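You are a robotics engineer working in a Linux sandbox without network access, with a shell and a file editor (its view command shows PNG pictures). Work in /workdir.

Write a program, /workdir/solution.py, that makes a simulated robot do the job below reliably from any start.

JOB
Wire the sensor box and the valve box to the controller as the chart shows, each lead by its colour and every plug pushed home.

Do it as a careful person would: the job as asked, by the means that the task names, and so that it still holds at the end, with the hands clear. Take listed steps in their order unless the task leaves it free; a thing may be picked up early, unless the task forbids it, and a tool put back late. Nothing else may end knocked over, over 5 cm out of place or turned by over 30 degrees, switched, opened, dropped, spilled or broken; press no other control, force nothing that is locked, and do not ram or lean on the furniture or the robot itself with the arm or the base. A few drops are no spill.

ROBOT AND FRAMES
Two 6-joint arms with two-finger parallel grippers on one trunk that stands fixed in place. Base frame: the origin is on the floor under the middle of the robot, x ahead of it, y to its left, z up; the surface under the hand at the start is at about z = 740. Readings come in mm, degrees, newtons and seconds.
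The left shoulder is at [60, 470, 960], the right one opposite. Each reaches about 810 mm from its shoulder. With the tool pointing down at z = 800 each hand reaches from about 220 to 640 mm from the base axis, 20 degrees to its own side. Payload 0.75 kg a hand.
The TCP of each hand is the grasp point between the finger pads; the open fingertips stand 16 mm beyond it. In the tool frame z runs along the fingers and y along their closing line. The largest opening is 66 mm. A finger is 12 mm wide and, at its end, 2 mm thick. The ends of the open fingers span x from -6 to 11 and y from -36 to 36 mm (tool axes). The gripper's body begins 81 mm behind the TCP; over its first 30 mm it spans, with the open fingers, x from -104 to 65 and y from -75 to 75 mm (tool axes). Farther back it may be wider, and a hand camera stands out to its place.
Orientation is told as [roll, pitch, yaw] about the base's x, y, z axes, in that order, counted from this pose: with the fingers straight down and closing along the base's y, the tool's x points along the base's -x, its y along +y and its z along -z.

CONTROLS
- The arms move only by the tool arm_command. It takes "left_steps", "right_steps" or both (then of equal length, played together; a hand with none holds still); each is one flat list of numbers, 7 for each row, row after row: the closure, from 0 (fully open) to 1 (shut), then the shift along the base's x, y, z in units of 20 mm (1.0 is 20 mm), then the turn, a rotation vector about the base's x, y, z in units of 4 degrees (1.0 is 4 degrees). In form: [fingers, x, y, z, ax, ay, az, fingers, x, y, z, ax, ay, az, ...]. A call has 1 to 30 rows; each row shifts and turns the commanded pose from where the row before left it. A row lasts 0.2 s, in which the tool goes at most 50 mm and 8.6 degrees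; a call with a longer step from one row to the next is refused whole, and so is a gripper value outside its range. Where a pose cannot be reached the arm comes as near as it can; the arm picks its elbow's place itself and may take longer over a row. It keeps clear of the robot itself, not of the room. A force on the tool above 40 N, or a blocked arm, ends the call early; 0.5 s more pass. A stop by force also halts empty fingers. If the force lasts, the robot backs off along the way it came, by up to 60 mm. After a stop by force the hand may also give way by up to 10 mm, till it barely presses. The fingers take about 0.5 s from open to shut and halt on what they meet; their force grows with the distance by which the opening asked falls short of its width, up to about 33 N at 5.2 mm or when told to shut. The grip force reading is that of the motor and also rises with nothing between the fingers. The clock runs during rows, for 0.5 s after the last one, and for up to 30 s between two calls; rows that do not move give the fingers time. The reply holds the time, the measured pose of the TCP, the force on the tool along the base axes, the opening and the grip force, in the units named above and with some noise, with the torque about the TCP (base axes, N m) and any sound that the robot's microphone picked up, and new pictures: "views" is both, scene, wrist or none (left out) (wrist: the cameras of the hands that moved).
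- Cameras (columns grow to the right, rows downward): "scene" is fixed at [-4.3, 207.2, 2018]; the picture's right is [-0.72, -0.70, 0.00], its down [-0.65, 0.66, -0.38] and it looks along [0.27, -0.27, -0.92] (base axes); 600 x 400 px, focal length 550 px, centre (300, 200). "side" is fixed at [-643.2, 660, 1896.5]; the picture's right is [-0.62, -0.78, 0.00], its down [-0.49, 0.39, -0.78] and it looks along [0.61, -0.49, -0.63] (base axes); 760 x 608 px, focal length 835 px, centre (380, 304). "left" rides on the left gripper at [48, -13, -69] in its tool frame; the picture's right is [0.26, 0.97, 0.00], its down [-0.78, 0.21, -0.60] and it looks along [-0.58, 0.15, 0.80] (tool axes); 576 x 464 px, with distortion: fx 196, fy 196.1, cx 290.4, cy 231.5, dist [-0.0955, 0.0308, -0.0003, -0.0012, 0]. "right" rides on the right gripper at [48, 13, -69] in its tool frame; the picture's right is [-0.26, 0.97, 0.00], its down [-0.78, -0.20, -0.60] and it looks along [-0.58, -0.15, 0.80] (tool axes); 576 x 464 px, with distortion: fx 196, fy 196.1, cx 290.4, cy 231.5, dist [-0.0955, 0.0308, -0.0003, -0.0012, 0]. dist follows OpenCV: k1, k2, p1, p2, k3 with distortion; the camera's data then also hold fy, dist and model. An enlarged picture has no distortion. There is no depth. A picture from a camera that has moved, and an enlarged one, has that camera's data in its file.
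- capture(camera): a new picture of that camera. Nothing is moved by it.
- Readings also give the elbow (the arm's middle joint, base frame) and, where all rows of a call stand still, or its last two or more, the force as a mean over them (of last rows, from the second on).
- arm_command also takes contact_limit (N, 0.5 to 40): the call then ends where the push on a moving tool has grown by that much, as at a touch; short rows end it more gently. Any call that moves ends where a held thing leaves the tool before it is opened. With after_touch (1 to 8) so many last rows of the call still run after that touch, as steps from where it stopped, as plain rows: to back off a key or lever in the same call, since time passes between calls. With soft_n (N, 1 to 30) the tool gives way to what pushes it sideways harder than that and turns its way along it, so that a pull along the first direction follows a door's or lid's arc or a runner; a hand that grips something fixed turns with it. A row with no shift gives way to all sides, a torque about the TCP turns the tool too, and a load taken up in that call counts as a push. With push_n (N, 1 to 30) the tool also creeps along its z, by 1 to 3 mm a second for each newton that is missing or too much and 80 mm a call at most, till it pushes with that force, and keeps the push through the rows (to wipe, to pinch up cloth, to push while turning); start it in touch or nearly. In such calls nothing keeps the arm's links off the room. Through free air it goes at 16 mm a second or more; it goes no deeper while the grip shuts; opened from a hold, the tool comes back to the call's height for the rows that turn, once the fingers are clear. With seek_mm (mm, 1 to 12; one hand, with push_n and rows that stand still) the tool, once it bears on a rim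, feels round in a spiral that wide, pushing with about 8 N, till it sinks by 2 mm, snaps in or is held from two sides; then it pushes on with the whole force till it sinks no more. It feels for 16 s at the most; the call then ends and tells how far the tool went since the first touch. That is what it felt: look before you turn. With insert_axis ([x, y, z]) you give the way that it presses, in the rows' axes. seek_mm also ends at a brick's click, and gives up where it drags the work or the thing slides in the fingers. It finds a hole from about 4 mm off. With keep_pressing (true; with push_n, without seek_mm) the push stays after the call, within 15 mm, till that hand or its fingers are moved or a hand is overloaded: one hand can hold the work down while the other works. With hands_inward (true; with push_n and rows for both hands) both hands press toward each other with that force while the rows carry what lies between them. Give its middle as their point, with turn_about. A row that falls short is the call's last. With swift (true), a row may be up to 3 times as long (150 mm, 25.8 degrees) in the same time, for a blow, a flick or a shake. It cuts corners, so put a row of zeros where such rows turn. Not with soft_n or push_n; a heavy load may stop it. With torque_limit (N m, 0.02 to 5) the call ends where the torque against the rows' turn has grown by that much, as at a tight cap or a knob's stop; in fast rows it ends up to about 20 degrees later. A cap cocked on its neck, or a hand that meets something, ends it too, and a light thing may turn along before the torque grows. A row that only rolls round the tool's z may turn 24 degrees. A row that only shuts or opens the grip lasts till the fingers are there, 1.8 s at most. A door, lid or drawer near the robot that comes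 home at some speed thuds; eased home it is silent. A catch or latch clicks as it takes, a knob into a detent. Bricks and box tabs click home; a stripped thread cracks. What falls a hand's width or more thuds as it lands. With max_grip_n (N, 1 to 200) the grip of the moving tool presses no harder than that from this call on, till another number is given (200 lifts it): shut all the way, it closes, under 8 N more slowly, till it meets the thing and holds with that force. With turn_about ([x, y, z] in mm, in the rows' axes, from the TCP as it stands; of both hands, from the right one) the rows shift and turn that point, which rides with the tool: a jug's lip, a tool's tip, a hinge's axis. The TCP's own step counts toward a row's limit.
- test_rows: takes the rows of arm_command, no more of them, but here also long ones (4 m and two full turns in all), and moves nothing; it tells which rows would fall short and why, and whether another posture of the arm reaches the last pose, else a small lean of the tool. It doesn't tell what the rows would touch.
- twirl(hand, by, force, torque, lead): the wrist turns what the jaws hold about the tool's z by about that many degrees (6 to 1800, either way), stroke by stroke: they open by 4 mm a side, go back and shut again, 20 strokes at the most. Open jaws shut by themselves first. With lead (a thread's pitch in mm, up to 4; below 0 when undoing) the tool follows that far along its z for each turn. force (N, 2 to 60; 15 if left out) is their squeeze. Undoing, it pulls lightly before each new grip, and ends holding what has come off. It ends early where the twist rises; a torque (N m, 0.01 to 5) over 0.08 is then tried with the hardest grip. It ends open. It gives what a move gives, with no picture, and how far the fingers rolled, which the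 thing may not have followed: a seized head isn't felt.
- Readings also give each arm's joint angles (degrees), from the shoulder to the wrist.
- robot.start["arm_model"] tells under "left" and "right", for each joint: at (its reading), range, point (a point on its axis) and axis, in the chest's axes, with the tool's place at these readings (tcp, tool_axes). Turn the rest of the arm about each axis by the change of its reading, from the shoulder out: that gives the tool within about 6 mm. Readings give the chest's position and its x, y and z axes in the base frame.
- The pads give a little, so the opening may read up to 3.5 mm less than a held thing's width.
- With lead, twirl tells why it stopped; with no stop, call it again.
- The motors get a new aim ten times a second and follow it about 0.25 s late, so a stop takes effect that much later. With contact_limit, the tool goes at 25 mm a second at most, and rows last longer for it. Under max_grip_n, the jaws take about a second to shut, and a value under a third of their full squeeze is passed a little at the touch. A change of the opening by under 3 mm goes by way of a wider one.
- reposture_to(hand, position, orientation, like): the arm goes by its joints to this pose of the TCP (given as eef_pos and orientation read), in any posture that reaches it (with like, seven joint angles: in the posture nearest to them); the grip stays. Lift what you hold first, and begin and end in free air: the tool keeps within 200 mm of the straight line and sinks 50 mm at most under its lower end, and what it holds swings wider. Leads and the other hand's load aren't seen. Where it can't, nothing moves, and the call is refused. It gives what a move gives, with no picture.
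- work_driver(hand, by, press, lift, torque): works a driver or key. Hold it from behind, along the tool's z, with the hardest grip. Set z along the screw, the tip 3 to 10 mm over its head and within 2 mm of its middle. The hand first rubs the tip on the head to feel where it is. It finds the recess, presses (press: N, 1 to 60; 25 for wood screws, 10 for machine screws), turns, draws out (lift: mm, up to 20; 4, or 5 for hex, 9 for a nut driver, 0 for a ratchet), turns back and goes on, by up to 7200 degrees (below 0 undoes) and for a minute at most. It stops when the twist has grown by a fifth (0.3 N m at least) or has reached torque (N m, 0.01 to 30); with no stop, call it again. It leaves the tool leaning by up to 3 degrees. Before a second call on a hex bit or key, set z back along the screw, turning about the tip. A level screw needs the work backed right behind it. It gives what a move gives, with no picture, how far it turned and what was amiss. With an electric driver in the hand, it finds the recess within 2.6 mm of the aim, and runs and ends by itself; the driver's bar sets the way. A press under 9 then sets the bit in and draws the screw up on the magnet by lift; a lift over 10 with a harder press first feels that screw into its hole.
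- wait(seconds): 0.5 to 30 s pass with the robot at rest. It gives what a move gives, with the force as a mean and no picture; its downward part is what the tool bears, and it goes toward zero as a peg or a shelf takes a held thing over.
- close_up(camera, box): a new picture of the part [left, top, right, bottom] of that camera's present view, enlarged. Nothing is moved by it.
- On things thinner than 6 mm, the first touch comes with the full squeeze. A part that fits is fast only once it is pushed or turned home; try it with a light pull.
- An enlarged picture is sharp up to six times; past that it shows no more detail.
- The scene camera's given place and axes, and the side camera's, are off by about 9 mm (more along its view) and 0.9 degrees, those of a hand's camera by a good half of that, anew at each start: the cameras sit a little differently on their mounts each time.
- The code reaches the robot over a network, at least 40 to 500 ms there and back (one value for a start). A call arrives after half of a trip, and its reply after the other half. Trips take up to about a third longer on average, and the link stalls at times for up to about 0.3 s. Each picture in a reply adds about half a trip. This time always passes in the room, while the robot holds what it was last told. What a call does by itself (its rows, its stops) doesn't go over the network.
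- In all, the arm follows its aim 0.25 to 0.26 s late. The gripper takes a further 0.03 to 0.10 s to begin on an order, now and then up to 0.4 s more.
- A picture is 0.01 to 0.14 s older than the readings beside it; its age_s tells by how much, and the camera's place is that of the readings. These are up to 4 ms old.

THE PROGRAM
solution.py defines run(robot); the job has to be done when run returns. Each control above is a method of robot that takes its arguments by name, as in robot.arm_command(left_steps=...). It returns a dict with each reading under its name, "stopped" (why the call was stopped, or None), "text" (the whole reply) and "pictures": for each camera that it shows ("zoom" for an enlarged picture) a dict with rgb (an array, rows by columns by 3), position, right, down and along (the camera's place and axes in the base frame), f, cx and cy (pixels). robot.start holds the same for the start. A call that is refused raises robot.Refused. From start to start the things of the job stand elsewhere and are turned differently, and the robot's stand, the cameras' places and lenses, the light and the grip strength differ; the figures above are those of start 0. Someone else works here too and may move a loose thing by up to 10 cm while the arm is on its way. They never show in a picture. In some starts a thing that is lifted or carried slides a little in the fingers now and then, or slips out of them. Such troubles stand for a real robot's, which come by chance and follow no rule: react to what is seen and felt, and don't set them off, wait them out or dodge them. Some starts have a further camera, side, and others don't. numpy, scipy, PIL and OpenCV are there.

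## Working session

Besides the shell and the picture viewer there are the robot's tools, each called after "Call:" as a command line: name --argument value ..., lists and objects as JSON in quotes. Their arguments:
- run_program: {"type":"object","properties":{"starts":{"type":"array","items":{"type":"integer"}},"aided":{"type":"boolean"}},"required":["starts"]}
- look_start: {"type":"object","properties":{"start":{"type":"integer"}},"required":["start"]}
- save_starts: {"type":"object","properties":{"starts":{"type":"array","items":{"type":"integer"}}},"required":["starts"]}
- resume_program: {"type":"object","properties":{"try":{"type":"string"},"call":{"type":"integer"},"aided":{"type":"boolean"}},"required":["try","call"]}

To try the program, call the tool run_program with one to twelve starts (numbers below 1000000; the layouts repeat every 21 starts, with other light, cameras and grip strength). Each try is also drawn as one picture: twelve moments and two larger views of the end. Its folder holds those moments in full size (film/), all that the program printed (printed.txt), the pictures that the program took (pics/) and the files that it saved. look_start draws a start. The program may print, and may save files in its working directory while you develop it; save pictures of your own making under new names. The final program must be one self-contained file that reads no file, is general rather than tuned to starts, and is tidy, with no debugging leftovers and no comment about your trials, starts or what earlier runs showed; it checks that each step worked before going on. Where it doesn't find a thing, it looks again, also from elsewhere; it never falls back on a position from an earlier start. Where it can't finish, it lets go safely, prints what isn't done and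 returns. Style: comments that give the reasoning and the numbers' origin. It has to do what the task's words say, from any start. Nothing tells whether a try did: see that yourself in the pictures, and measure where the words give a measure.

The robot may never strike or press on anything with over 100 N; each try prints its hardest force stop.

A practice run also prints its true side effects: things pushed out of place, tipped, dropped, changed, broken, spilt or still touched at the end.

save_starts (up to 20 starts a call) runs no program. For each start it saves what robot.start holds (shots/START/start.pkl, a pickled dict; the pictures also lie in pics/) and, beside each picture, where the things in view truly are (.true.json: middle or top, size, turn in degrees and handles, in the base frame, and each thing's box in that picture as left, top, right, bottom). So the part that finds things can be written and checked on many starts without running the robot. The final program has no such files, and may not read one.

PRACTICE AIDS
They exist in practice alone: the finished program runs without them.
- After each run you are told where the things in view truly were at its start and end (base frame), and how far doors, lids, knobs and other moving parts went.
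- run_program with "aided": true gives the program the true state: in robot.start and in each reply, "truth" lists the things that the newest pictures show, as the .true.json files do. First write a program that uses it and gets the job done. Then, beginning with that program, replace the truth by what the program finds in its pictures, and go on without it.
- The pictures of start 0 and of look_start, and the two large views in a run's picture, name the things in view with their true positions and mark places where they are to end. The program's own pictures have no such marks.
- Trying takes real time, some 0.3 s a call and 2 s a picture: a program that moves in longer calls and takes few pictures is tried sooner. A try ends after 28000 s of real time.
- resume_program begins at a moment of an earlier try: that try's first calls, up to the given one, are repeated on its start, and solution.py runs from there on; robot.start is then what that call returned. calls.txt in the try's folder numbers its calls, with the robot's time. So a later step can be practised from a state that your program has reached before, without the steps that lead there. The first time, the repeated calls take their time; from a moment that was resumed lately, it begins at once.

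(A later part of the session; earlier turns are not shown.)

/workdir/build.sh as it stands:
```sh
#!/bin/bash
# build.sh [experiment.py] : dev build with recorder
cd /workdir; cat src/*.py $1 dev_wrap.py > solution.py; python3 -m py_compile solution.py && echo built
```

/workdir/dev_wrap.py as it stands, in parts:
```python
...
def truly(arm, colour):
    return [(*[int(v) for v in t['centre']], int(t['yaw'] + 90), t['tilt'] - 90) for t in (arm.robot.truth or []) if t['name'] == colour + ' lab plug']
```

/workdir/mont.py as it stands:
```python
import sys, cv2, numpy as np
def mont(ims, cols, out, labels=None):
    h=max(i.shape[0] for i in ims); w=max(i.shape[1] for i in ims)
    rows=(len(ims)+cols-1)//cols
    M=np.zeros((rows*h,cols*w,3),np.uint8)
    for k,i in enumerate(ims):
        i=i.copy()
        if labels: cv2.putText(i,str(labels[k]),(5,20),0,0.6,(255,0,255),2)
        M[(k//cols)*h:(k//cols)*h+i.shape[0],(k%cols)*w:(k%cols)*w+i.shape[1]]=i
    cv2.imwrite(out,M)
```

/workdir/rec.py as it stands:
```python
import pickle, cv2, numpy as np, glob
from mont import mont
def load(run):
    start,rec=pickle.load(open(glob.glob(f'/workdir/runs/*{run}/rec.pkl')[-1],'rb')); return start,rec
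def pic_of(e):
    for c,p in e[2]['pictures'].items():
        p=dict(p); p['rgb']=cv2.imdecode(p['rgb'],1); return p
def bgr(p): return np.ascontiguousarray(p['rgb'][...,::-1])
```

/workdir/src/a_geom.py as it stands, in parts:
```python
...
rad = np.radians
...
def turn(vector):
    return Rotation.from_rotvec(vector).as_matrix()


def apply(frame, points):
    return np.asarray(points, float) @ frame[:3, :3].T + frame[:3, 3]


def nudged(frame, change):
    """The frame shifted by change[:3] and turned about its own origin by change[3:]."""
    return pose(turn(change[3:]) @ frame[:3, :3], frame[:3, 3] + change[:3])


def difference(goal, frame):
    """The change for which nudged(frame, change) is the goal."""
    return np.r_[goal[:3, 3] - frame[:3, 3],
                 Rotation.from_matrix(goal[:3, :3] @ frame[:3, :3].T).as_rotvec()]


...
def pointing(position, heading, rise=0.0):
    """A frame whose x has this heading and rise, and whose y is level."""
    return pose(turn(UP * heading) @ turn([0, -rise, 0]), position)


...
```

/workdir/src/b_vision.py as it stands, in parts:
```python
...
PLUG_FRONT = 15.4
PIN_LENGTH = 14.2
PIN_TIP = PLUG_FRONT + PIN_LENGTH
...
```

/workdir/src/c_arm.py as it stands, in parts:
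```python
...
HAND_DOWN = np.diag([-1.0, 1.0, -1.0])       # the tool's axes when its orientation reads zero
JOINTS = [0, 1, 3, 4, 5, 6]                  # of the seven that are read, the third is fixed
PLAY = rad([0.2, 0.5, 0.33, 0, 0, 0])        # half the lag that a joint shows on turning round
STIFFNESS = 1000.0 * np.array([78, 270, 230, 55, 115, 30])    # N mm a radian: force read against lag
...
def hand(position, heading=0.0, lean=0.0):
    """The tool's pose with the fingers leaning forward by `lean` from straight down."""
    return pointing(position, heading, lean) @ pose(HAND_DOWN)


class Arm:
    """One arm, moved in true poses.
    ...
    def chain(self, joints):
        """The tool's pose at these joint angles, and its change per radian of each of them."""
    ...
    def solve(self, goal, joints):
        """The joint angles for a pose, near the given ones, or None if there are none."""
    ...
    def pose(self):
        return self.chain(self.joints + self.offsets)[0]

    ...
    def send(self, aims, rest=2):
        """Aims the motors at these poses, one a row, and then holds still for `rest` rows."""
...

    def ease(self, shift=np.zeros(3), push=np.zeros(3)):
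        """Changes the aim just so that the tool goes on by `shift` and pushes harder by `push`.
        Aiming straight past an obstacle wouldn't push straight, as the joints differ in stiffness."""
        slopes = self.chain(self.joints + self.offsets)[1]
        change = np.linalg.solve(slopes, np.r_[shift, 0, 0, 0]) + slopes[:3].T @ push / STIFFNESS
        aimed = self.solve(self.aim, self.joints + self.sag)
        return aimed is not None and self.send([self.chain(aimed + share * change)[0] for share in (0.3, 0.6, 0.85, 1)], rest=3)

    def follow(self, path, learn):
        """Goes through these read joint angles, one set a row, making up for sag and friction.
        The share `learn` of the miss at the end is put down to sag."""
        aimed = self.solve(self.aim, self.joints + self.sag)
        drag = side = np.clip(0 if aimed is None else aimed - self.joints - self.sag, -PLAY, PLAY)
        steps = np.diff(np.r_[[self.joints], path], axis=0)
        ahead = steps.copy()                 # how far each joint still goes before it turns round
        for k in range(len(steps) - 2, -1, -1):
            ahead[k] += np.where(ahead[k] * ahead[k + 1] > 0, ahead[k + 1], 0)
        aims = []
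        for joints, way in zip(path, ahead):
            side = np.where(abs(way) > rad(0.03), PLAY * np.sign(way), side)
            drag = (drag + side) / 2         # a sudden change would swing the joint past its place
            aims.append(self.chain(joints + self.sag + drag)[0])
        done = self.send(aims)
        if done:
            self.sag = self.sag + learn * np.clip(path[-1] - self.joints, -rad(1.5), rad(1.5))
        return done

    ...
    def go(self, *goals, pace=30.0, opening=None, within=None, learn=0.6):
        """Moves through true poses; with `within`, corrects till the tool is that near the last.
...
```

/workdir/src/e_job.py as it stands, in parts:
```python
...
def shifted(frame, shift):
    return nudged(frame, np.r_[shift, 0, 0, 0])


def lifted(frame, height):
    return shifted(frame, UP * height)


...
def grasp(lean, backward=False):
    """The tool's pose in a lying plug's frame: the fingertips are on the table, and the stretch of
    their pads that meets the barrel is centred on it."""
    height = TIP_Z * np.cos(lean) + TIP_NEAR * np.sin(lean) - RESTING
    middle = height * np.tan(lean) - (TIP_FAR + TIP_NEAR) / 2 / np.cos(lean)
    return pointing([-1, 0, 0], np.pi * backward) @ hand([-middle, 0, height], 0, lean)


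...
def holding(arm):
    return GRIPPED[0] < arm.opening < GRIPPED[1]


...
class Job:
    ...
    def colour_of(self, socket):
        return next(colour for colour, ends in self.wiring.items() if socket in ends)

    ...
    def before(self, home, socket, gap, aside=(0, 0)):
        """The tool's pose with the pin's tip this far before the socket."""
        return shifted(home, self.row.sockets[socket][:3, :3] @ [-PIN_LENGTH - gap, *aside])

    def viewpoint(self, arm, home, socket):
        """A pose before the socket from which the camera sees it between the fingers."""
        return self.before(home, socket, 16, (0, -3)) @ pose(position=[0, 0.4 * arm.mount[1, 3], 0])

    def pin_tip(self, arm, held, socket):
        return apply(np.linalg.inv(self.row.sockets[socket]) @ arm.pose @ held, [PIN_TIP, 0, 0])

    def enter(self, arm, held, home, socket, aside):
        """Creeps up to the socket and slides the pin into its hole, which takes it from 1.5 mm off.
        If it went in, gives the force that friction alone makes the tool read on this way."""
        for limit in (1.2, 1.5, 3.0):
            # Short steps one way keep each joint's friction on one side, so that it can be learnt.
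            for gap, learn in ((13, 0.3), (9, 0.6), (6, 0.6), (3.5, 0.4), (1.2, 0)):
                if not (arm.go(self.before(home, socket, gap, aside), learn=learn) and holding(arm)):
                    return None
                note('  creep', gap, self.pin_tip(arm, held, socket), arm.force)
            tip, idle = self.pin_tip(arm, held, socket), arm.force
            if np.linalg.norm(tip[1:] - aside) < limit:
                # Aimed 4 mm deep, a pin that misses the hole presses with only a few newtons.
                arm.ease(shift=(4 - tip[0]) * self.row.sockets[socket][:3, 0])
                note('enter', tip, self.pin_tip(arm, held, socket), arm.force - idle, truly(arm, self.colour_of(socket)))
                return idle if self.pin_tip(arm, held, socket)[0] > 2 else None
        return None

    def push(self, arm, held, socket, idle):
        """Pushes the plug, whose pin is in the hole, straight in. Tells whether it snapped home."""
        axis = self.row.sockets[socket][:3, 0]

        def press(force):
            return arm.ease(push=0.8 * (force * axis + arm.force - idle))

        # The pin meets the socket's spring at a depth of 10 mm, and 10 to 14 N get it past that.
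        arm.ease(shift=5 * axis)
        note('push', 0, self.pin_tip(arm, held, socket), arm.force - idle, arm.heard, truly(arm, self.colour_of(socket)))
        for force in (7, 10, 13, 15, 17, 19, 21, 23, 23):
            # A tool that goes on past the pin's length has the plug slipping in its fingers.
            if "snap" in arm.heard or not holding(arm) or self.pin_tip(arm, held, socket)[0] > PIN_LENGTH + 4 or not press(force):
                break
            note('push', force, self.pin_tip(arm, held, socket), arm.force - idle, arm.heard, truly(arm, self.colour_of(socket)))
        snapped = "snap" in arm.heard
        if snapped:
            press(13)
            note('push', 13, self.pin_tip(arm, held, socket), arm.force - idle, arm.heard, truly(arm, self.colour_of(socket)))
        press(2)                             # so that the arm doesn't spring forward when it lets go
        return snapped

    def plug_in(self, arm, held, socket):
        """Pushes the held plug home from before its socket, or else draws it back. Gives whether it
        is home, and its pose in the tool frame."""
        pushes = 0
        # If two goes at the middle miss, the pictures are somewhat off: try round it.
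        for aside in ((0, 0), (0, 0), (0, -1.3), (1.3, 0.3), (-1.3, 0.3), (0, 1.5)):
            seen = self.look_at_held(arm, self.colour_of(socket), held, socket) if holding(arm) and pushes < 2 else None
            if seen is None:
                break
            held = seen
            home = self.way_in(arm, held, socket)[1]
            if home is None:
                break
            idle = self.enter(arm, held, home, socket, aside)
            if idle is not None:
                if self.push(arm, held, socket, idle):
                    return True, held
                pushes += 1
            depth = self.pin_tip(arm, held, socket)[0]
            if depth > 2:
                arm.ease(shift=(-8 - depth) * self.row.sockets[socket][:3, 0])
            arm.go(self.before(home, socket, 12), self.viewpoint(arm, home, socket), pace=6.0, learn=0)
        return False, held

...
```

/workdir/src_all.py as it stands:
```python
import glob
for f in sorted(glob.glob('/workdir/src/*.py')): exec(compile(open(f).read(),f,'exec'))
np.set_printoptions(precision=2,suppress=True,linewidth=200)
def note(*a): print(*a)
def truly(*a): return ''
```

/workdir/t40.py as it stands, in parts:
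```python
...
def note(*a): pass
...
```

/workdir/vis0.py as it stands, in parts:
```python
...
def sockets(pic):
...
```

```bash
cd /workdir && awk -F'[][]' '$2>=226 && $2<=266' runs/017_start7/log.txt | cut -c1-130; echo; awk -F'[][]' '$2>=150 && $2<=247' runs/017_start13/log.txt | grep -v held | cut -c1-130
```

```text
[226] corr [ 0.11 -0.12  0.89] 0.47
[226] held [(56, 9, 24), (56, 9, 24), (56, 9, 24), (56, 9, 24), (56, 9, 24), (56, 9, 24), (56, 9, 24)]
[226] slip [-0.16 -0.2   0.66 -0.29  1.59 -0.62] rim 0.47 [(500, 117, 776, 0, 1), (470, -65, 775, 1, -1)]
[227]   creep 13 [-14.05   0.88  -8.58] [ 2.4 -4.9 -2.2]
[228]   creep 9 [-9.47  0.87 -4.94] [ 1.1 -1.9 -1.8]
[229]   creep 6 [-6.43 -0.2  -0.29] [ 0.2  0.3 -1.7]
[230]   creep 3.50 [-3.91 -0.15  1.37] [-3.7  4.4  1.1]
[231]   creep 1.20 [-0.6  -1.08  4.78] [-2.2  2.1  1.1]
[232]   creep 13 [-9.61  3.33 -3.45] [ 4.6 -4.1 -3. ]
[233]   creep 9 [-10.43   1.19  -1.27] [-2.3  3.4 -0.7]
[234]   creep 6 [-6.6  -2.33  5.79] [-3.3  4.5  0.9]
[235]   creep 3.50 [-3.73 -0.88  1.94] [-3.4  4.4  2.2]
[236]   creep 1.20 [-1.03 -1.    2.02] [-1.7  2.4  0.9]
[237]   creep 13 [-10.33   3.21  -5.89] [ 2.8 -4.9 -2.6]
[238]   creep 9 [-9.1  -1.42 -0.31] [ 1.5 -1.5 -2.9]
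[239]   creep 6 [-7.28  0.2   0.49] [-3.   3.8  0. ]
[240]   creep 3.50 [-2.46  0.16  3.1 ] [-2.9  5.5  1.1]
[241]   creep 1.20 [-1.35 -0.65  3.07] [-4.3  3.7  1.3]
[243] corr [-0.01 -0.22  1.12] 0.34
[243] held [(56, 9, 23), (56, 9, 23), (56, 9, 23), (56, 9, 23), (56, 9, 23), (56, 9, 23), (18, 0, 10)]
[243] slip [ 0.07 -0.05 -0.13  0.16  0.28  0.31] rim 0.34 [(500, 117, 776, 0, 1), (471, -63, 769, -1, 1)]
[244]   creep 13 [-13.68   0.02  -5.09] [ 2.6 -5.1 -2.6]
[245]   creep 9 [-10.09   1.84  -3.74] [ 0.6  0.1 -1.4]
[246]   creep 6 [-5.5  -2.02  4.51] [-3.8  4.7  0.1]
[247]   creep 3.50 [-2.5  -0.94  3.43] [-3.5  4.5  1.4]
[248]   creep 1.20 [-1.12 -0.98  3.54] [-2.5  2.6  1. ]
[249]   creep 13 [-10.5    3.07  -5.26] [ 4.2 -4.3 -2.3]
[250]   creep 9 [-8.82 -0.07  0.57] [-0.3  0.2 -1.6]
[251]   creep 6 [-6.01 -1.09  2.98] [-3.   2.4  1.1]
[252]   creep 3.50 [-3.9  -0.54  2.4 ] [-3.2  4.3  2.6]
[253]   creep 1.20 [-1.52  0.06  1.  ] [-2.6  4.4  1.8]
[254] enter [-1.52  0.06  1.  ] [ 3.14 -0.38  0.08] [-3.4  2.2  0.5] [(500, 117, 776, 0, 1), (490, -60, 775, -1, 1)]
[255] push 0 [ 7.36 -0.43 -0.05] [-3.5  2.9  1.3] None [(500, 117, 776, 0, 1), (494, -60, 775, -1, 1)]
[256] push 7 [ 8.42 -0.24  0.09] [-6.1 -0.5  0.2] None [(500, 117, 776, 0, 1), (495, -60, 775, -1, 1)]
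[257] push 10 [ 9.25 -0.25  0.14] [-5.2 -3.5 -0.2] None [(500, 117, 776, 0, 1), (496, -60, 775, -1, 1)]
[258] push 13 [10.28 -0.09  0.14] [-11.7  -1.7  -3.4] None [(500, 117, 776, 0, 1), (497, -60, 775, -1, 1)]
[259] push 15 [12.34 -0.04  0.34] [-6.8 -7.2 -3.7] None [(500, 117, 776, 0, 1), (499, -60, 775, -2, 2)]
[260] HEARD snap
[260] push 17 [14.13  0.06  0.51] [-13.1  -5.7  -2.5] snap [(500, 117, 776, 0, 1), (500, -60, 775, -1, 2)]
[261] push 13 [14.18 -0.12  0.37] [-12.3  -0.6   1.3] None [(500, 117, 776, 0, 1), (500, -60, 775, -1, 1)]

[154] down [1.95 0.8  3.69] [-2.3 -2.9  1.8]
[155] grip 10.70
[157] corr [ 0.3  -0.    0.42] 0.69
[157] slip [-0.38  0.24  1.46 -0.46  1.42 -0.96] rim 0.69 [(473, 22, 775, 2, 2), (471, -104, 746, -16, 0)]
[158]   creep 13 [-13.35  -0.16  -4.94] [ 3.8  4.3 -1.2]
[159]   creep 9 [-11.08   0.49  -2.05] [-0.3 -0.9 -1.2]
[160]   creep 6 [-6.32  0.5   1.91] [-3.8 -4.   0.6]
[161]   creep 3.50 [-3.73  0.38  1.43] [-4.1 -4.2  0.5]
[162]   creep 1.20 [-0.62  0.11  0.79] [-4.1 -3.6  1. ]
[163] enter [-0.62  0.11  0.79] [ 0.47  1.26 -0.02] [-1.9 -1.9  1. ] [(488, 18, 775, 1, 2), (471, -104, 746, -17, 0)]
[165] corr [-0.13 -0.12  0.86] 0.50
[165] slip [ 0.03 -0.01 -0.09  0.34 -0.4   0.68] rim 0.50 [(473, 20, 767, 0, 2), (471, -103, 746, -19, 0)]
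[166]   creep 13 [-14.34  -0.11  -6.89] [ 3.5  6.2 -2.5]
[167]   creep 9 [-10.32  -0.53  -4.49] [-0.4 -0.4 -2.7]
[168]   creep 6 [-5.74 -0.55 -0.82] [ 0.7  1.6 -1.2]
[169]   creep 3.50 [-2.99  0.56  3.47] [-3.4 -3.3  0.7]
[170]   creep 1.20 [-1.32  2.09  4.28] [-4.2 -4.6  0.6]
[171]   creep 13 [-9.75 -1.79 -3.41] [ 4.2  4.4 -2.6]
[172]   creep 9 [-10.38  -0.14  -2.07] [-0.5  0.6 -2.3]
[173]   creep 6 [-6.65  1.    2.27] [-2.8 -3.2  0.3]
[174]   creep 3.50 [-2.87  1.45  5.77] [-2.7 -3.5  1.2]
[175]   creep 1.20 [-1.39  0.71  3.18] [-4.  -4.1  0.6]
[176]   creep 13 [-11.34  -2.55  -4.88] [ 4.4  5.1 -1.5]
[177]   creep 9 [-9.57  1.82  1.33] [-1.3 -0.8 -2.8]
[178]   creep 6 [-5.58  1.7   3.69] [-2.5 -3.7  0.5]
[179]   creep 3.50 [-3.17 -0.27  1.56] [-3.7 -4.1  0.8]
[180]   creep 1.20 [-2.14  0.38  1.32] [-3.4 -4.7  1.1]
[181] enter [-2.14  0.38  1.32] [ 1.44 -0.01  0.43] [-2.1 -1.5  0.2] [(490, 18, 775, 0, 2), (471, -103, 746, -20, 0)]
[183] corr [ 0.03 -0.09  0.64] 0.50
[183] slip [-0.01 -0.02  0.02  0.23 -0.09  0.46] rim 0.50 [(474, 19, 769, 0, 2), (471, -103, 746, -21, 0)]
[184]   creep 13 [-14.07  -1.11  -7.39] [ 3.2  4.8 -2.4]
[185]   creep 9 [-10.02  -1.98  -4.75] [-0.2 -0.2 -1.5]
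[186]   creep 6 [-5.09 -0.36  0.17] [-1.9 -4.  -0.1]
[187]   creep 3.50 [-3.46  0.47  2.53] [-3.8 -4.   1.1]
[188]   creep 1.20 [-1.06  0.94  2.04] [-4.3 -4.3  1.2]
[189]   creep 13 [-9.56 -2.46 -5.44] [ 4.   5.3 -2.5]
[190]   creep 9 [-10.29   0.02  -4.  ] [ 2.5  3.4 -2.9]
[191]   creep 6 [-6.99  1.18  0.53] [-2.6 -2.5  1. ]
[192]   creep 3.50 [-3.3   0.66  2.64] [-3.1 -3.5  0.6]
[193]   creep 1.20 [-1.14  0.88  2.24] [-3.3 -4.   1.5]
[194]   creep 13 [-9.96 -3.18 -5.84] [ 4.4  5.3 -2.5]
[195]   creep 9 [-8.75 -0.09 -2.23] [-0.5 -2.2 -1.4]
[196]   creep 6 [-7.66  0.66 -1.08] [-0.8 -1.4  0.2]
[197]   creep 3.50 [-2.1   1.19  3.84] [-2.7 -3.   0.3]
[198]   creep 1.20 [-1.31  2.07  2.51] [-4.  -5.6  1.2]
[200] corr [ 0.03 -0.12  0.77] 0.59
[200] slip [-0.   -0.01 -0.    0.06 -0.03  0.12] rim 0.59 [(473, 21, 769, 1, 2), (471, -103, 746, -21, 0)]
[201]   creep 13 [-13.35   1.15  -4.  ] [ 3.2  6.  -2. ]
[202]   creep 9 [-8.94  0.88  0.16] [-0.8 -0.8 -2.2]
[203]   creep 6 [-5.53  0.09  2.26] [-2.7 -3.2  0.5]
[204]   creep 3.50 [-3.54  2.66  3.96] [-4.5 -4.   2.2]
[205]   creep 1.20 [-1.61  2.35  2.7 ] [-3.4 -4.6  1.3]
[206]   creep 13 [-10.43  -0.46  -4.82] [ 4.3  4.9 -3.1]
[207]   creep 9 [-9.58  0.84 -2.51] [ 0.4  0.5 -1.5]
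[208]   creep 6 [-6.87  1.5  -0.63] [-3.2 -2.5  1. ]
[209]   creep 3.50 [-3.77  3.36  5.71] [-3.6 -4.9  0.8]
[210]   creep 1.20 [-1.02  2.43  4.05] [-4.4 -4.5  0.6]
[211]   creep 13 [-10.41  -0.78  -2.78] [ 4.5  5.6 -3.2]
[212]   creep 9 [-9.78  1.06 -0.2 ] [-0.6 -0.7 -2.5]
[213]   creep 6 [-6.11  2.95  3.41] [-2.2 -1.9 -0.2]
[214]   creep 3.50 [-3.37  2.36  3.27] [-3.  -4.8  0.9]
[215]   creep 1.20 [-1.33  1.3   3.04] [-4.5 -4.4  1.4]
[216] enter [-1.33  1.3   3.04] [-0.99  3.49  0.81] [-3.2 -1.8  0.1] [(487, 21, 776, 1, 2), (471, -103, 746, -22, 0)]
[218] corr [0.32 0.03 0.67] 0.56
[218] slip [ 0.05 -0.   -0.06  0.07  0.06  0.13] rim 0.56 [(474, 21, 769, 0, 2), (471, -103, 746, -22, 0)]
[219]   creep 13 [-13.87  -1.52  -5.83] [ 3.5  5.4 -2.3]
[220]   creep 9 [-10.16  -2.21  -3.64] [-0.4  0.7 -2.1]
[221]   creep 6 [-5.55 -1.1   1.43] [-2.7 -3.7  0. ]
[222]   creep 3.50 [-2.25 -1.84  3.72] [-1.9 -2.2  1. ]
[223]   creep 1.20 [-1.31 -0.94  4.87] [-3.7 -4.8  1.5]
[224]   creep 13 [-11.    -4.04  -2.26] [ 4.2  4.7 -2.8]
[225]   creep 9 [-9.45 -1.39  1.02] [-2.4 -3.8  0. ]
[226]   creep 6 [-6.05  0.87  4.79] [-3.2 -3.8  0.2]
[227]   creep 3.50 [-3.85 -0.19  2.08] [-2.6 -4.   0.6]
[228]   creep 1.20 [-1.27 -0.85  1.64] [-3.7 -3.1  1.2]
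[229] enter [-1.27 -0.85  1.64] [ 1.23 -0.12  0.2 ] [ 0.  -1.9  0.6] [(489, 17, 775, 1, 2), (471, -103, 746, -22, 0)]
[231] corr [0.22 0.19 0.75] 0.53
[231] slip [-0.06 -0.02  0.1   0.01  0.06  0.02] rim 0.53 [(473, 20, 767, 1, 2), (471, -103, 746, -22, 0)]
[232]   creep 13 [-14.45   0.    -3.92] [ 3.1  6.1 -2.2]
[233]   creep 9 [-10.14   0.11  -0.19] [-2.  -2.2 -1.3]
[234]   creep 6 [-6.01 -1.02  1.22] [-3.  -3.1 -0.2]
[235]   creep 3.50 [-1.85  0.4   5.41] [-1.5 -1.7  0.5]
[236]   creep 1.20 [-1.56 -0.17  3.78] [-2.8 -3.5  0.9]
[237]   creep 13 [-10.77  -2.86  -4.29] [ 3.8  4.6 -2.7]
[238]   creep 9 [-10.02  -0.44  -1.86] [ 0.1  0.3 -2.8]
[239]   creep 6 [-6.89  1.44  2.77] [-2.5 -3.7 -0.2]
[240]   creep 3.50 [-2.45  0.76  6.43] [-4.  -5.1  1. ]
[241]   creep 1.20 [-0.95  0.95  4.11] [-5.4 -5.2  0.9]
[242]   creep 13 [-10.68  -3.08  -3.27] [ 3.4  5.4 -2.6]
[243]   creep 9 [-10.56  -0.65  -0.66] [ 0.4  0.8 -2.2]
[244]   creep 6 [-6.27  1.4   4.42] [-4.7 -3.8  0.3]
[245]   creep 3.50 [-2.9   1.2   6.13] [-4. -5.  2.]
[246]   creep 1.20 [-1.18  1.19  5.45] [-4.  -2.1  1.3]
[247] put down [434.22 -11.03 753.35] -0.25
```

```bash
cd /workdir && awk -F'[][]' '$2>=267 && $2<=331' runs/017_start7/log.txt | grep -v held| cut -c1-130; echo; awk -F'[][]' '$2>=205 && $2<=260' runs/017_start3/log.txt | grep -v held | cut -c1-130; grep -h "gap" runs/017*/log.txt | cut -c1-60 | awk '{printf "%s/%s ", $4,$5}'; echo; grep -h "push" runs/017*/log.txt | grep snap | awk '{printf "%s ", $3}'
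```

```text
[267] over left {'blue': [(447.0, -62.0, -2, 87)]}
[267] steps [(7, 0.2)] shadow [0.]
[267] STEP blue 7 right [446.87 -62.   746.32] 25.00
[270] hover blue [446.87 -62.   746.32] [] [(451, -64, 746, -1, 0), (500, -110, 776, 0, 1)]
[272] hover blue [446.87 -62.   746.32] [([445.4, -61.9, 747.5], -2, 87)] [(451, -64, 746, -1, 0), (500, -110, 776, 0, 1)]
[272] way down 465 ((0.11666666666666667), 0, 14) plain 1.00
[283] down [1.6  0.11 2.91] [-0.4  0.4  1.6]
[284] grip 11.30
[284] draw back
[289] corr [ 0.69 -0.36  0.34] 0.75
[289] slip [0.32 0.09 0.63 0.06 1.17 0.12] rim 0.75 [(474, 34, 776, 0, 0), (500, -110, 776, 0, 1)]
[290]   creep 13 [-14.46  -0.8   -6.84] [ 3.4  5.1 -2. ]
[291]   creep 9 [-10.62   0.99  -1.27] [-1.1 -1.8 -1.7]
[292]   creep 6 [-6.37  0.58  0.5 ] [-2.4 -2.4  0. ]
[293]   creep 3.50 [-4.56  0.3   2.11] [-4.2 -3.8  1.7]
[294]   creep 1.20 [-0.94 -0.29  2.16] [-4.  -3.9  0.6]
[295]   creep 13 [-10.84  -2.54  -5.38] [ 4.5  4.9 -2.1]
[296]   creep 9 [-9.41 -1.09 -1.55] [-0.3  0.  -2.6]
[297]   creep 6 [-6.55 -0.21  1.59] [-2.6 -4.4  0.6]
[298]   creep 3.50 [-3.63  1.56  3.46] [-3.6 -4.5  0.4]
[299]   creep 1.20 [-1.17  1.06  1.84] [-2.5 -2.7  0.5]
[300]   creep 13 [-10.94  -1.72  -5.64] [ 3.8  4.9 -1.6]
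[301]   creep 9 [-9.77 -0.39 -3.04] [ 0.3  0.6 -2.5]
[302]   creep 6 [-5.99  0.97  0.65] [-2.  -1.3  0. ]
[303]   creep 3.50 [-3.7   0.44  2.83] [-2.7 -3.9  0.2]
[304]   creep 1.20 [-1.21  0.29  3.76] [-3.1 -5.   1.2]
[306] corr [ 0.7 -0.3  0.3] 0.59
[306] slip [-0.01  0.01  0.02  0.1  -0.03  0.2 ] rim 0.59 [(472, 31, 772, 0, 1), (500, -110, 776, 0, 1)]
[307]   creep 13 [-13.06  -0.51  -3.51] [ 3.8  3.9 -2.7]
[308]   creep 9 [-9.51 -0.4   0.26] [-1.3 -0.7 -1.3]
[309]   creep 6 [-5.83  0.92  3.8 ] [-3.1 -3.7  0.2]
[310]   creep 3.50 [-3.26  0.87  2.55] [-3.1 -4.2  0.5]
[311]   creep 1.20 [-0.48 -0.47  1.56] [-2.  -0.8  1.2]
[312]   creep 13 [-11.6   -2.98  -5.13] [ 3.5  3.6 -2.2]
[313]   creep 9 [-9.    0.88  1.28] [-2.4 -1.1 -2.1]
[314]   creep 6 [-5.41  1.21  3.02] [-2.3 -2.2  0.8]
[315]   creep 3.50 [-4.12 -0.59  0.38] [-3.2 -3.8 -0.1]
[316]   creep 1.20 [-1.43 -0.38  0.29] [-4.8 -5.1  1.4]
[317] enter [-1.43 -0.38  0.29] [ 1.81  0.17 -0.19] [ 0.5 -0.4 -0.5] [(489, 27, 775, 1, 1), (500, -110, 776, 0, 1)]
[319] corr [ 0.61 -0.54  0.12] 0.53
[319] slip [-0.03 -0.03  0.07  0.02 -0.11  0.04] rim 0.53 [(473, 31, 770, 0, 1), (500, -110, 776, 0, 1)]
[320]   creep 13 [-13.5   -1.23  -7.6 ] [ 4.2  5.6 -2.6]
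[321]   creep 9 [-9.55 -1.14 -3.19] [-0.5  0.4 -2.2]
[322]   creep 6 [-5.98  0.81  0.02] [-3.4 -3.5  0.2]
[323]   creep 3.50 [-3.23  1.1   1.33] [-3.8 -4.   0.8]
[324]   creep 1.20 [-0.89  0.19  0.64] [-3.2 -4.7  2. ]
[325]   creep 13 [-11.27  -3.25  -6.3 ] [ 3.6  4.8 -2.9]
[326]   creep 9 [-8.87  0.   -0.96] [ 0.9 -0.4 -1.1]
[327]   creep 6 [-5.77  1.71  1.71] [-1.2 -1.6  0.7]
[328]   creep 3.50 [-4.77 -0.47 -0.18] [-3.6 -4.6  0.4]
[329]   creep 1.20 [-1.19 -0.05 -0.09] [-4.1 -5.5  0.5]
[330] enter [-1.19 -0.05 -0.09] [ 2.23 -0.15 -0.62] [-1.5 -0.2  2. ] [(490, 27, 776, 0, 1), (500, -110, 776, 0, 1)]
[331] push 0 [ 6.19  0.23 -1.02] [-3.  -0.8  1.4] None [(493, 28, 775, 0, 2), (500, -110, 776, 0, 1)]

[205] grip 11.00
[208] corr [ 1.58 -0.69 -0.64] 1.00
[208] slip [-0.58  0.1   1.8   0.12  0.99  0.26] rim 1.00 [(473, -16, 772, 0, 0), (395, -177, 746, -47, 0)]
[209]   creep 13 [-15.25  -0.43  -9.16] [ 3.9  5.5 -2.9]
[210]   creep 9 [-9.87 -2.1  -5.39] [-0.1 -0.7 -1.9]
[211]   creep 6 [-6.27  0.61 -0.26] [-1.  -0.9 -1.2]
[212]   creep 3.50 [-4.62  0.35  1.04] [-2.9 -4.   0.8]
[213]   creep 1.20 [-1.37  0.69  2.5 ] [-3.9 -4.7  1.4]
[214]   creep 13 [-11.77  -0.97  -3.87] [ 3.1  5.  -2.4]
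[215]   creep 9 [-10.14  -0.97  -2.03] [-0.6 -0.9 -2.4]
[216]   creep 6 [-5.8  -0.05  1.46] [-2.4 -3.7  1.4]
[217]   creep 3.50 [-2.65  0.78  4.06] [-4.3 -5.3  2.6]
[218]   creep 1.20 [-0.68  0.84  2.67] [-2.2 -3.7  1.5]
[219]   creep 13 [-12.2   -0.6   -4.21] [ 3.9  4.8 -3. ]
[220]   creep 9 [-10.33   0.08  -1.96] [-0.6 -0.6 -1.1]
[221]   creep 6 [-6.02  0.39  1.23] [-2.6 -3.5  1. ]
[222]   creep 3.50 [-2.57  1.11  3.94] [-3.4 -3.1  0.9]
[223]   creep 1.20 [-1.28  0.11  3.07] [-3.4 -4.4  0.8]
[225] corr [ 1.4  -0.61 -0.68] 0.91
[225] slip [ 0.12  0.01 -0.23  0.19  0.24  0.4 ] rim 0.91 [(470, -19, 770, 0, 1), (396, -177, 746, -51, 0)]
[226]   creep 13 [-13.12   0.54  -2.87] [ 3.3  4.4 -2.5]
[227]   creep 9 [-9.46 -0.49 -0.85] [-1.  -0.5 -2.5]
[228]   creep 6 [-5.73 -0.69  0.76] [-2.5 -3.2  0.7]
[229]   creep 3.50 [-2.5   0.61  3.51] [-3.9 -3.9  1. ]
[230]   creep 1.20 [-1.04  0.78  1.48] [-3.5 -5.1  0.9]
[231]   creep 13 [-11.73  -1.28  -3.7 ] [ 4.5  4.9 -2.1]
[232]   creep 9 [-9.43  1.31  1.45] [-2.  -2.2 -1.8]
[233]   creep 6 [-5.59  1.91  3.21] [-2.1 -2.   1.3]
[234]   creep 3.50 [-3.66 -0.92  0.45] [-5.1 -3.9  0.3]
[235]   creep 1.20 [-1.82 -1.54 -0.48] [-2.9 -3.3  0.4]
[236]   creep 13 [-12.18  -2.24  -6.41] [ 4.2  3.8 -1.9]
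[237]   creep 9 [-8.69  0.96 -1.04] [ 3.2  4.8 -2.6]
[238]   creep 6 [-7.34 -1.22 -1.76] [-1.8 -1.1  1.1]
[239]   creep 3.50 [-3.63  0.42  2.6 ] [-3.7 -4.5  0.3]
[240]   creep 1.20 [-0.62  0.49  2.54] [-3.1 -3.6  0.8]
[241] enter [-0.62  0.49  2.54] [0.25 1.77 1.23] [-2.9 -1.4 -0.6] [(487, -21, 777, 1, 1), (396, -177, 746, -51, 0)]
[243] corr [ 1.4  -0.61 -0.5 ] 1.00
[243] slip [-0.12 -0.02  0.2   0.04 -0.15  0.07] rim 1.00 [(472, -18, 771, 0, 1), (396, -177, 746, -52, 0)]
[244]   creep 13 [-13.56   0.08  -4.16] [ 2.5  3.6 -1.9]
[245]   creep 9 [-9.8  -0.62 -2.14] [-0.3 -1.4 -2. ]
[246]   creep 6 [-5.28  0.67  0.94] [-2.1 -3.8  1.6]
[247]   creep 3.50 [-1.53 -0.4   1.35] [-3.  -3.8  0.5]
[248]   creep 1.20 [-0.81  0.29  0.5 ] [-4.1 -3.7  1. ]
[249]   creep 13 [-11.72  -0.98  -5.71] [ 3.5  4.9 -2.9]
[250]   creep 9 [-10.37   1.12  -1.86] [-1.4 -0.8 -1.6]
[251]   creep 6 [-5.59  0.23 -0.74] [-1.6 -1.2  0.7]
[252]   creep 3.50 [-3.36 -0.14  2.26] [-3.5 -4.2  1.3]
[253]   creep 1.20 [-1.57  0.17  0.4 ] [-3.3 -3.7  1. ]
[254]   creep 13 [-13.05  -0.89  -4.96] [ 4.2  4.8 -2.7]
[255]   creep 9 [-10.7   -0.53  -2.62] [-1.9 -2.1  0.4]
[256]   creep 6 [-5.06  1.22  2.08] [-3.9 -4.5  1.4]
[257]   creep 3.50 [-2.96  0.46  0.47] [-3.6 -2.9  1.9]
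[258]   creep 1.20 [-0.95 -0.45 -0.52] [-2.8 -2.5  1.5]
[259] enter [-0.95 -0.45 -0.52] [ 2.56  0.17 -0.12] [-3.  -3.9  1. ] [(489, -23, 775, 0, 1), (396, -177, 746, -52, 0)]
[260] push 0 [ 7.42  0.04 -0.14] [-4.1 -4.7  0.7] None [(494, -23, 775, 0, 1), (396, -177, 746, -52, 0)]
1.10/89 0.65/86 1.46/87 1.87/85 0.93/82 1.25/89 0.67/86 1.22/89 1.66/80 0.73/89 1.29/83 1.61/85 0.73/88 0.61/89 0.46/89 0.68/89 0.54/85 0.93/87 1.09/86 1.45/89 0.77/89 0.92/91 0.76/90 0.73/89 1.04/89 0.98/78 1.11/88 1.05/83 1.17/87 2.03/83 0.98/89 1.46/81 
23 15 17 15 17 17 19 17 15 15 15 17 15 15 15 15 17 17 17 17 15 15 17 13 15 15 15 15 17 15 15 15 
```

```bash
cd /workdir && python3 - <<'EOF'
p='src/c_arm.py'; s=open(p).read()
a=s.index('    def ease('); b=s.index('    def follow(')
s=s[:a]+'''    def glide(self, change):
        """Changes the joint angles that the motors are aimed at by change(these angles), gently."""
        aimed = self.solve(self.aim, self.joints + self.sag)
        return aimed is not None and self.send(
            [self.chain(aimed + share * change(aimed))[0] for share in (0.3, 0.6, 0.85, 1)], rest=3)

    def ease(self, shift=np.zeros(3), push=np.zeros(3)):
        """Changes the aim just so that the tool goes on by `shift` and pushes harder by `push`.
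        Aiming straight past an obstacle wouldn't push straight, as the joints differ in stiffness."""
        slopes = self.chain(self.joints + self.offsets)[1]
        return self.glide(lambda _: np.linalg.solve(slopes, np.r_[shift, 0, 0, 0]) + slopes[:3].T @ push / STIFFNESS)

    def creep(self, goal, end, learn):
        """One short step to a true pose on the way to `end`. Each joint turns only toward its last
        angle, so that its friction stays on one side and can be learnt along with the sag."""
        was = self.joints
        slopes = self.chain(was + self.offsets)[1]
        step, whole = (np.linalg.solve(slopes, difference(frame, self.pose)) for frame in (goal, end))
        way = np.clip(whole / rad(0.05), -1, 1)
        done = self.glide(lambda aimed: was + step + self.sag + PLAY * way - aimed)
        miss, moved = was + step - self.joints, self.joints - was
        # A joint that stands ahead of its place only waits for its aim to catch up.
        waiting = (miss * way < 0) & ((whole - moved) * way > 0) & (moved * way < rad(0.03))
        self.sag = self.sag + done * learn * ~waiting * np.clip(miss, -rad(1.5), rad(1.5))
        return done

'''+s[b:]
open(p,'w').write(s)
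EOF
cat > t43.py <<'EOF'
exec(open('src_all.py').read())
from rec import *
start,rec=load('017_start7')
HALF=rad([0.3,0.87,0.55,0.27,0.28,0.35])
class Sim:
    def __init__(s,rng): s.start=start; s.rng=rng
    def init(s,a): s.a=a; s.cmd=a.aim.copy(); s.q=a.joints.copy(); s.aimq=s.q.copy(); s.sag=s.rng.normal(0,1,6)*rad([.05,.3,.3,.1,.2,.1]); s.half=HALF*s.rng.uniform(.8,1.25,6); s.n=np.zeros(6)
    def arm_command(s,**kw):
        a=s.a
        if s.rng.random()<.45: s.n=s.rng.normal(0,1,6)*rad([.04,.04,.05,.12,.12,.12])
        for r in np.reshape(kw[a.side+'_steps'],(-1,7)):
            s.cmd=nudged(s.cmd,np.r_[r[1:4]*20,r[4:]*rad(4)]); q=a.solve(s.cmd,s.aimq); s.aimq=s.aimq if q is None else q
            c=s.aimq+s.n-s.sag; s.q=np.clip(s.q,c-s.half,c+s.half)
        f=a.chain(s.q)[0]; j=np.zeros(7); j[JOINTS]=np.degrees(s.q)
        return {a.side+'_orientation':Rotation.from_matrix(f[:3,:3]@HAND_DOWN).as_euler('xyz',degrees=True),a.side+'_eef_pos':f[:3,3],a.side+'_joint angles':j,a.side+'_gripper_width':11,a.side+'_wrist_force':[0,0,0],'stopped':None}
def trial(seed,y,roll,method,vg,vz,sched,back):
    rng=np.random.default_rng(seed); r=Sim(rng); a=Arm(r,'left'); r.init(a)
    fr=pointing([514.6,y,776],0)@pose(turn([-rad(roll),0,0])); home=fr@pose(position=[-PLUG_FRONT,0,0])@grasp(rad(25))
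    at=lambda g,z=0: shifted(home,[-PIN_LENGTH-g,0,z]); held=np.linalg.inv(grasp(rad(25)))
    a.go(hand([400,y+80+rng.normal()*40,800],0,rad(25))); a.go(hand([400,y+80,756],0,rad(25)),within=2)
    v=at(vg,vz)@pose(position=[0,-5,0]); a.go(lifted(v,30),v,pace=20,within=3)
    if back: a.go(at(back),learn=0)
    for g,l in sched:
        if method=='go': a.go(at(g),learn=l)
        else: a.creep(at(g),at(method),l)
    t=apply(a.pose@held,[PIN_TIP,0,0])-fr[:3,3]; a.ease(shift=np.array([-t[0],0,0]))
    return apply(a.pose@held,[PIN_TIP,0,0])-fr[:3,3]
S0=((13,.3),(9,.6),(6,.6),(3.5,.4),(1.2,0)); S1=((13,.7),(9,.7),(6,.6),(3.5,.4),(1.2,0)); S2=((16,.8),(12,.7),(8,.6),(4.5,.5),(1.2,0)); S3=((18,.8),(13,.8),(9,.6),(6,.5),(3.5,.4),(1.2,0))
for name,args in (('old',('go',16,-3,S0,0)),('creep0',(0,16,-3,S1,0)),('creep-3',(-3,16,-3,S1,0)),('v20',(-2,20,-1.5,S2,0)),('back26',(-2,16,-3,S3,26)),('back26go',('go',16,-3,S3,26)),('back22',(-2,16,-3,S2,22))):
    out=[]
    for y,roll in ((390,0),(200,0),(60,0),(-60,30)):
        e=np.array([trial(k,y,roll,*args) for k in range(16)]); out.append('%.2f (z %+.1f)'%(np.sqrt((e[:,1:]**2).sum(1).mean()),e[:,2].mean()))
    print(name,out,flush=True)
EOF
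time python3 t43.py
```

```text
old ['0.66 (z +0.1)', '0.98 (z +0.3)', '1.53 (z +0.8)', '1.27 (z +0.5)']
creep0 ['0.72 (z +0.2)', '0.84 (z -0.1)', '0.95 (z -0.2)', '1.21 (z +0.4)']
creep-3 ['0.72 (z +0.2)', '0.84 (z -0.1)', '0.95 (z -0.2)', '1.21 (z +0.4)']
v20 ['0.60 (z +0.1)', '0.85 (z -0.0)', '0.94 (z -0.2)', '1.21 (z +0.4)']
back26 ['0.63 (z -0.1)', '0.83 (z +0.1)', '0.83 (z +0.1)', '0.83 (z -0.2)']
back26go ['0.63 (z -0.1)', '0.85 (z +0.1)', '0.84 (z +0.1)', '0.83 (z -0.2)']
back22 ['0.70 (z -0.1)', '0.62 (z +0.1)', '0.65 (z +0.1)', '0.83 (z +0.2)']
real	1m16.034s
user	1m14.486s
sys	0m1.460s
```

```bash
cd /workdir && grep -h -B9 -A1 -E "push (23|19).*snap" runs/017*/log.txt | grep -v creep | cut -c1-140; python3 - <<'EOF'
p='src/e_job.py'; s=open(p).read()
a=s.index('    def enter('); b=s.index('    def push(')
s=s[:a]+'''    def enter(self, arm, held, home, socket, aside):
        """Creeps up to the socket and slides the pin into its hole, which takes it from 1.5 mm off.
        If it went in, gives the force that friction alone makes the tool read on this way."""
        axis = self.row.sockets[socket][:3, 0]
        for limit in (1.3, 1.8, 3.0):
            # The joints' friction takes some 8 mm to turn round, so the run-up starts well back.
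            arm.go(self.before(home, socket, 22, aside), learn=0)
            for gap, learn in ((16, 0.8), (12, 0.7), (8, 0.6), (4.5, 0.5), (1.2, 0)):
                if not (arm.creep(self.before(home, socket, gap, aside), self.before(home, socket, -2, aside), learn)
                        and holding(arm)):
                    return None
                note('  creep', gap, self.pin_tip(arm, held, socket), arm.force)
            tip, idle = self.pin_tip(arm, held, socket), arm.force
            if np.linalg.norm(tip[1:] - aside) < limit:
                # A pin that misses the hole stays at the box, and presses on it with 8 N at most.
                arm.ease(shift=(4 - tip[0]) * axis)
                note('enter', tip, self.pin_tip(arm, held, socket), arm.force - idle, truly(arm, self.colour_of(socket)))
                if self.pin_tip(arm, held, socket)[0] > 0:
                    arm.ease(shift=4.5 * axis)
                    note('deeper', self.pin_tip(arm, held, socket), arm.force - idle, truly(arm, self.colour_of(socket)))
                return idle if self.pin_tip(arm, held, socket)[0] > 4 else None
        return None

'''+s[b:]
s=s.replace('''        # The pin meets the socket's spring at a depth of 10 mm, and 10 to 14 N get it past that.
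        arm.ease(shift=5 * axis)
        note('push', 0, self.pin_tip(arm, held, socket), arm.force - idle, arm.heard, truly(arm, self.colour_of(socket)))
        for force in (7, 10, 13, 15, 17, 19, 21, 23, 23):''','''        # Some 15 N get the pin past the socket's spring; friction on its side may call for more.
        for force in (8, 12, 15, 17, 19, 21, 23, 25, 25):''')
s=s.replace('''            arm.go(self.before(home, socket, 12), self.viewpoint(arm, home, socket), pace=6.0, learn=0)''','''            arm.go(self.before(home, socket, 12), self.viewpoint(arm, home, socket), pace=6.0, learn=0)''')
open(p,'w').write(s)
EOF
./build.sh; cat > t44.py <<'EOF'
# t44.py prefix : compact summary of runs
import sys,glob,re
for d in sorted(glob.glob(f'runs/{sys.argv[1]}_start*'),key=lambda d:int(d.split('start')[1])):
    L=open(d+'/log.txt').read().splitlines(); c=lambda w:sum(w in l for l in L)
    print(d[5:],'calls',L[-1].split()[0],'steps',c('] STEP'),'passes',c('creep 1.20'),'enters',c('] enter'),'setb',c('SETBACK'),'aside',c('ASIDE'),'rake',c('RAKE'),'again',c('AGAIN'),'stop',c('STOPPED'),'drawback',c('draw back'),'heldNone',c('slip None'),'put',c('put down'),'snapF',[l.split()[2] for l in L if '] push' in l and 'snap' in l],'TB' if c('Traceback') else '')
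EOF
```

```text
[53] push 7 [ 2.69 -0.46 -2.4 ] [-9.6  0.6  4.6] None [(488, 289, 773, 0, 3), (413, 179, 746, -12, -1)]
[54] push 10 [ 4.63  0.32 -1.55] [-3.8 -1.1 -5.8] None [(490, 290, 774, 0, 4), (413, 178, 746, -12, -1)]
[55] push 13 [ 8.17  0.26 -1.45] [-5.5 -3.7 -3.6] None [(494, 290, 774, 0, 4), (414, 178, 746, -13, -1)]
[56] push 15 [ 8.57  0.26 -1.4 ] [-9.4  0.2 -4.9] None [(494, 290, 774, 0, 4), (414, 178, 746, -13, -1)]
[57] push 17 [10.09  0.25 -1.65] [-12.6  -1.2  -0.2] None [(496, 290, 774, 0, 5), (414, 178, 746, -13, -1)]
[58] push 19 [10.49  0.28 -1.5 ] [-16.5   0.1  -3.3] None [(496, 290, 774, 0, 4), (414, 178, 746, -13, -1)]
[59] push 21 [11.21  0.28 -1.76] [-17.8  -2.7  -1.1] None [(497, 290, 774, 0, 5), (414, 178, 746, -13, -1)]
[60] push 23 [12.43  0.41 -1.35] [-17.7  -1.4  -3.8] None [(498, 290, 774, 0, 5), (414, 178, 746, -13, -1)]
[61] HEARD snap
[61] push 23 [14.85  0.31 -1.55] [-22.8  -0.3   1. ] snap [(500, 290, 774, 0, 5), (414, 177, 746, -13, -1)]
[62] push 13 [14.97  0.32 -1.49] [-15.6  -1.6   4. ] None [(500, 290, 774, 0, 5), (415, 175, 746, -17, -1)]
--
[344] enter [-0.69 -0.75  0.48] [ 3.25 -0.28 -0.25] [-2.7 -0.6  0.6] [(489, -73, 776, 1, 1), (387, -214, 746, -49, 0)]
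[345] push 0 [ 4.92 -0.14 -1.22] [-5.3 -3.3  1.2] None [(491, -73, 775, 0, 2), (387, -214, 746, -50, 0)]
[346] push 7 [ 7.49 -0.12 -0.88] [-3.   2.8  0.4] None [(494, -73, 775, 1, 2), (388, -214, 746, -50, 0)]
[347] push 10 [ 8.43 -0.1  -0.91] [-6.8  2.3 -1.7] None [(494, -73, 775, 1, 2), (388, -214, 746, -51, 0)]
[348] push 13 [ 9.35  0.17 -0.96] [-10.7   1.5  -3.7] None [(495, -73, 775, 1, 2), (388, -214, 746, -51, 0)]
[349] push 15 [ 9.97  0.27 -0.81] [-11.9   2.1   0. ] None [(496, -73, 775, 1, 2), (388, -214, 746, -52, 0)]
[350] push 17 [12.46  0.3  -0.72] [-13.1   0.8  -2.3] None [(498, -73, 775, 1, 2), (388, -214, 746, -52, 0)]
[351] HEARD snap
[351] push 19 [14.3   0.42 -0.65] [-17.8   2.8  -1. ] snap [(500, -73, 775, 1, 3), (388, -214, 746, -53, 0)]
[352] push 13 [14.4   0.07 -0.74] [-10.7   3.4   2.8] None [(500, -73, 775, 1, 3), (388, -214, 746, -53, 0)]
built
```

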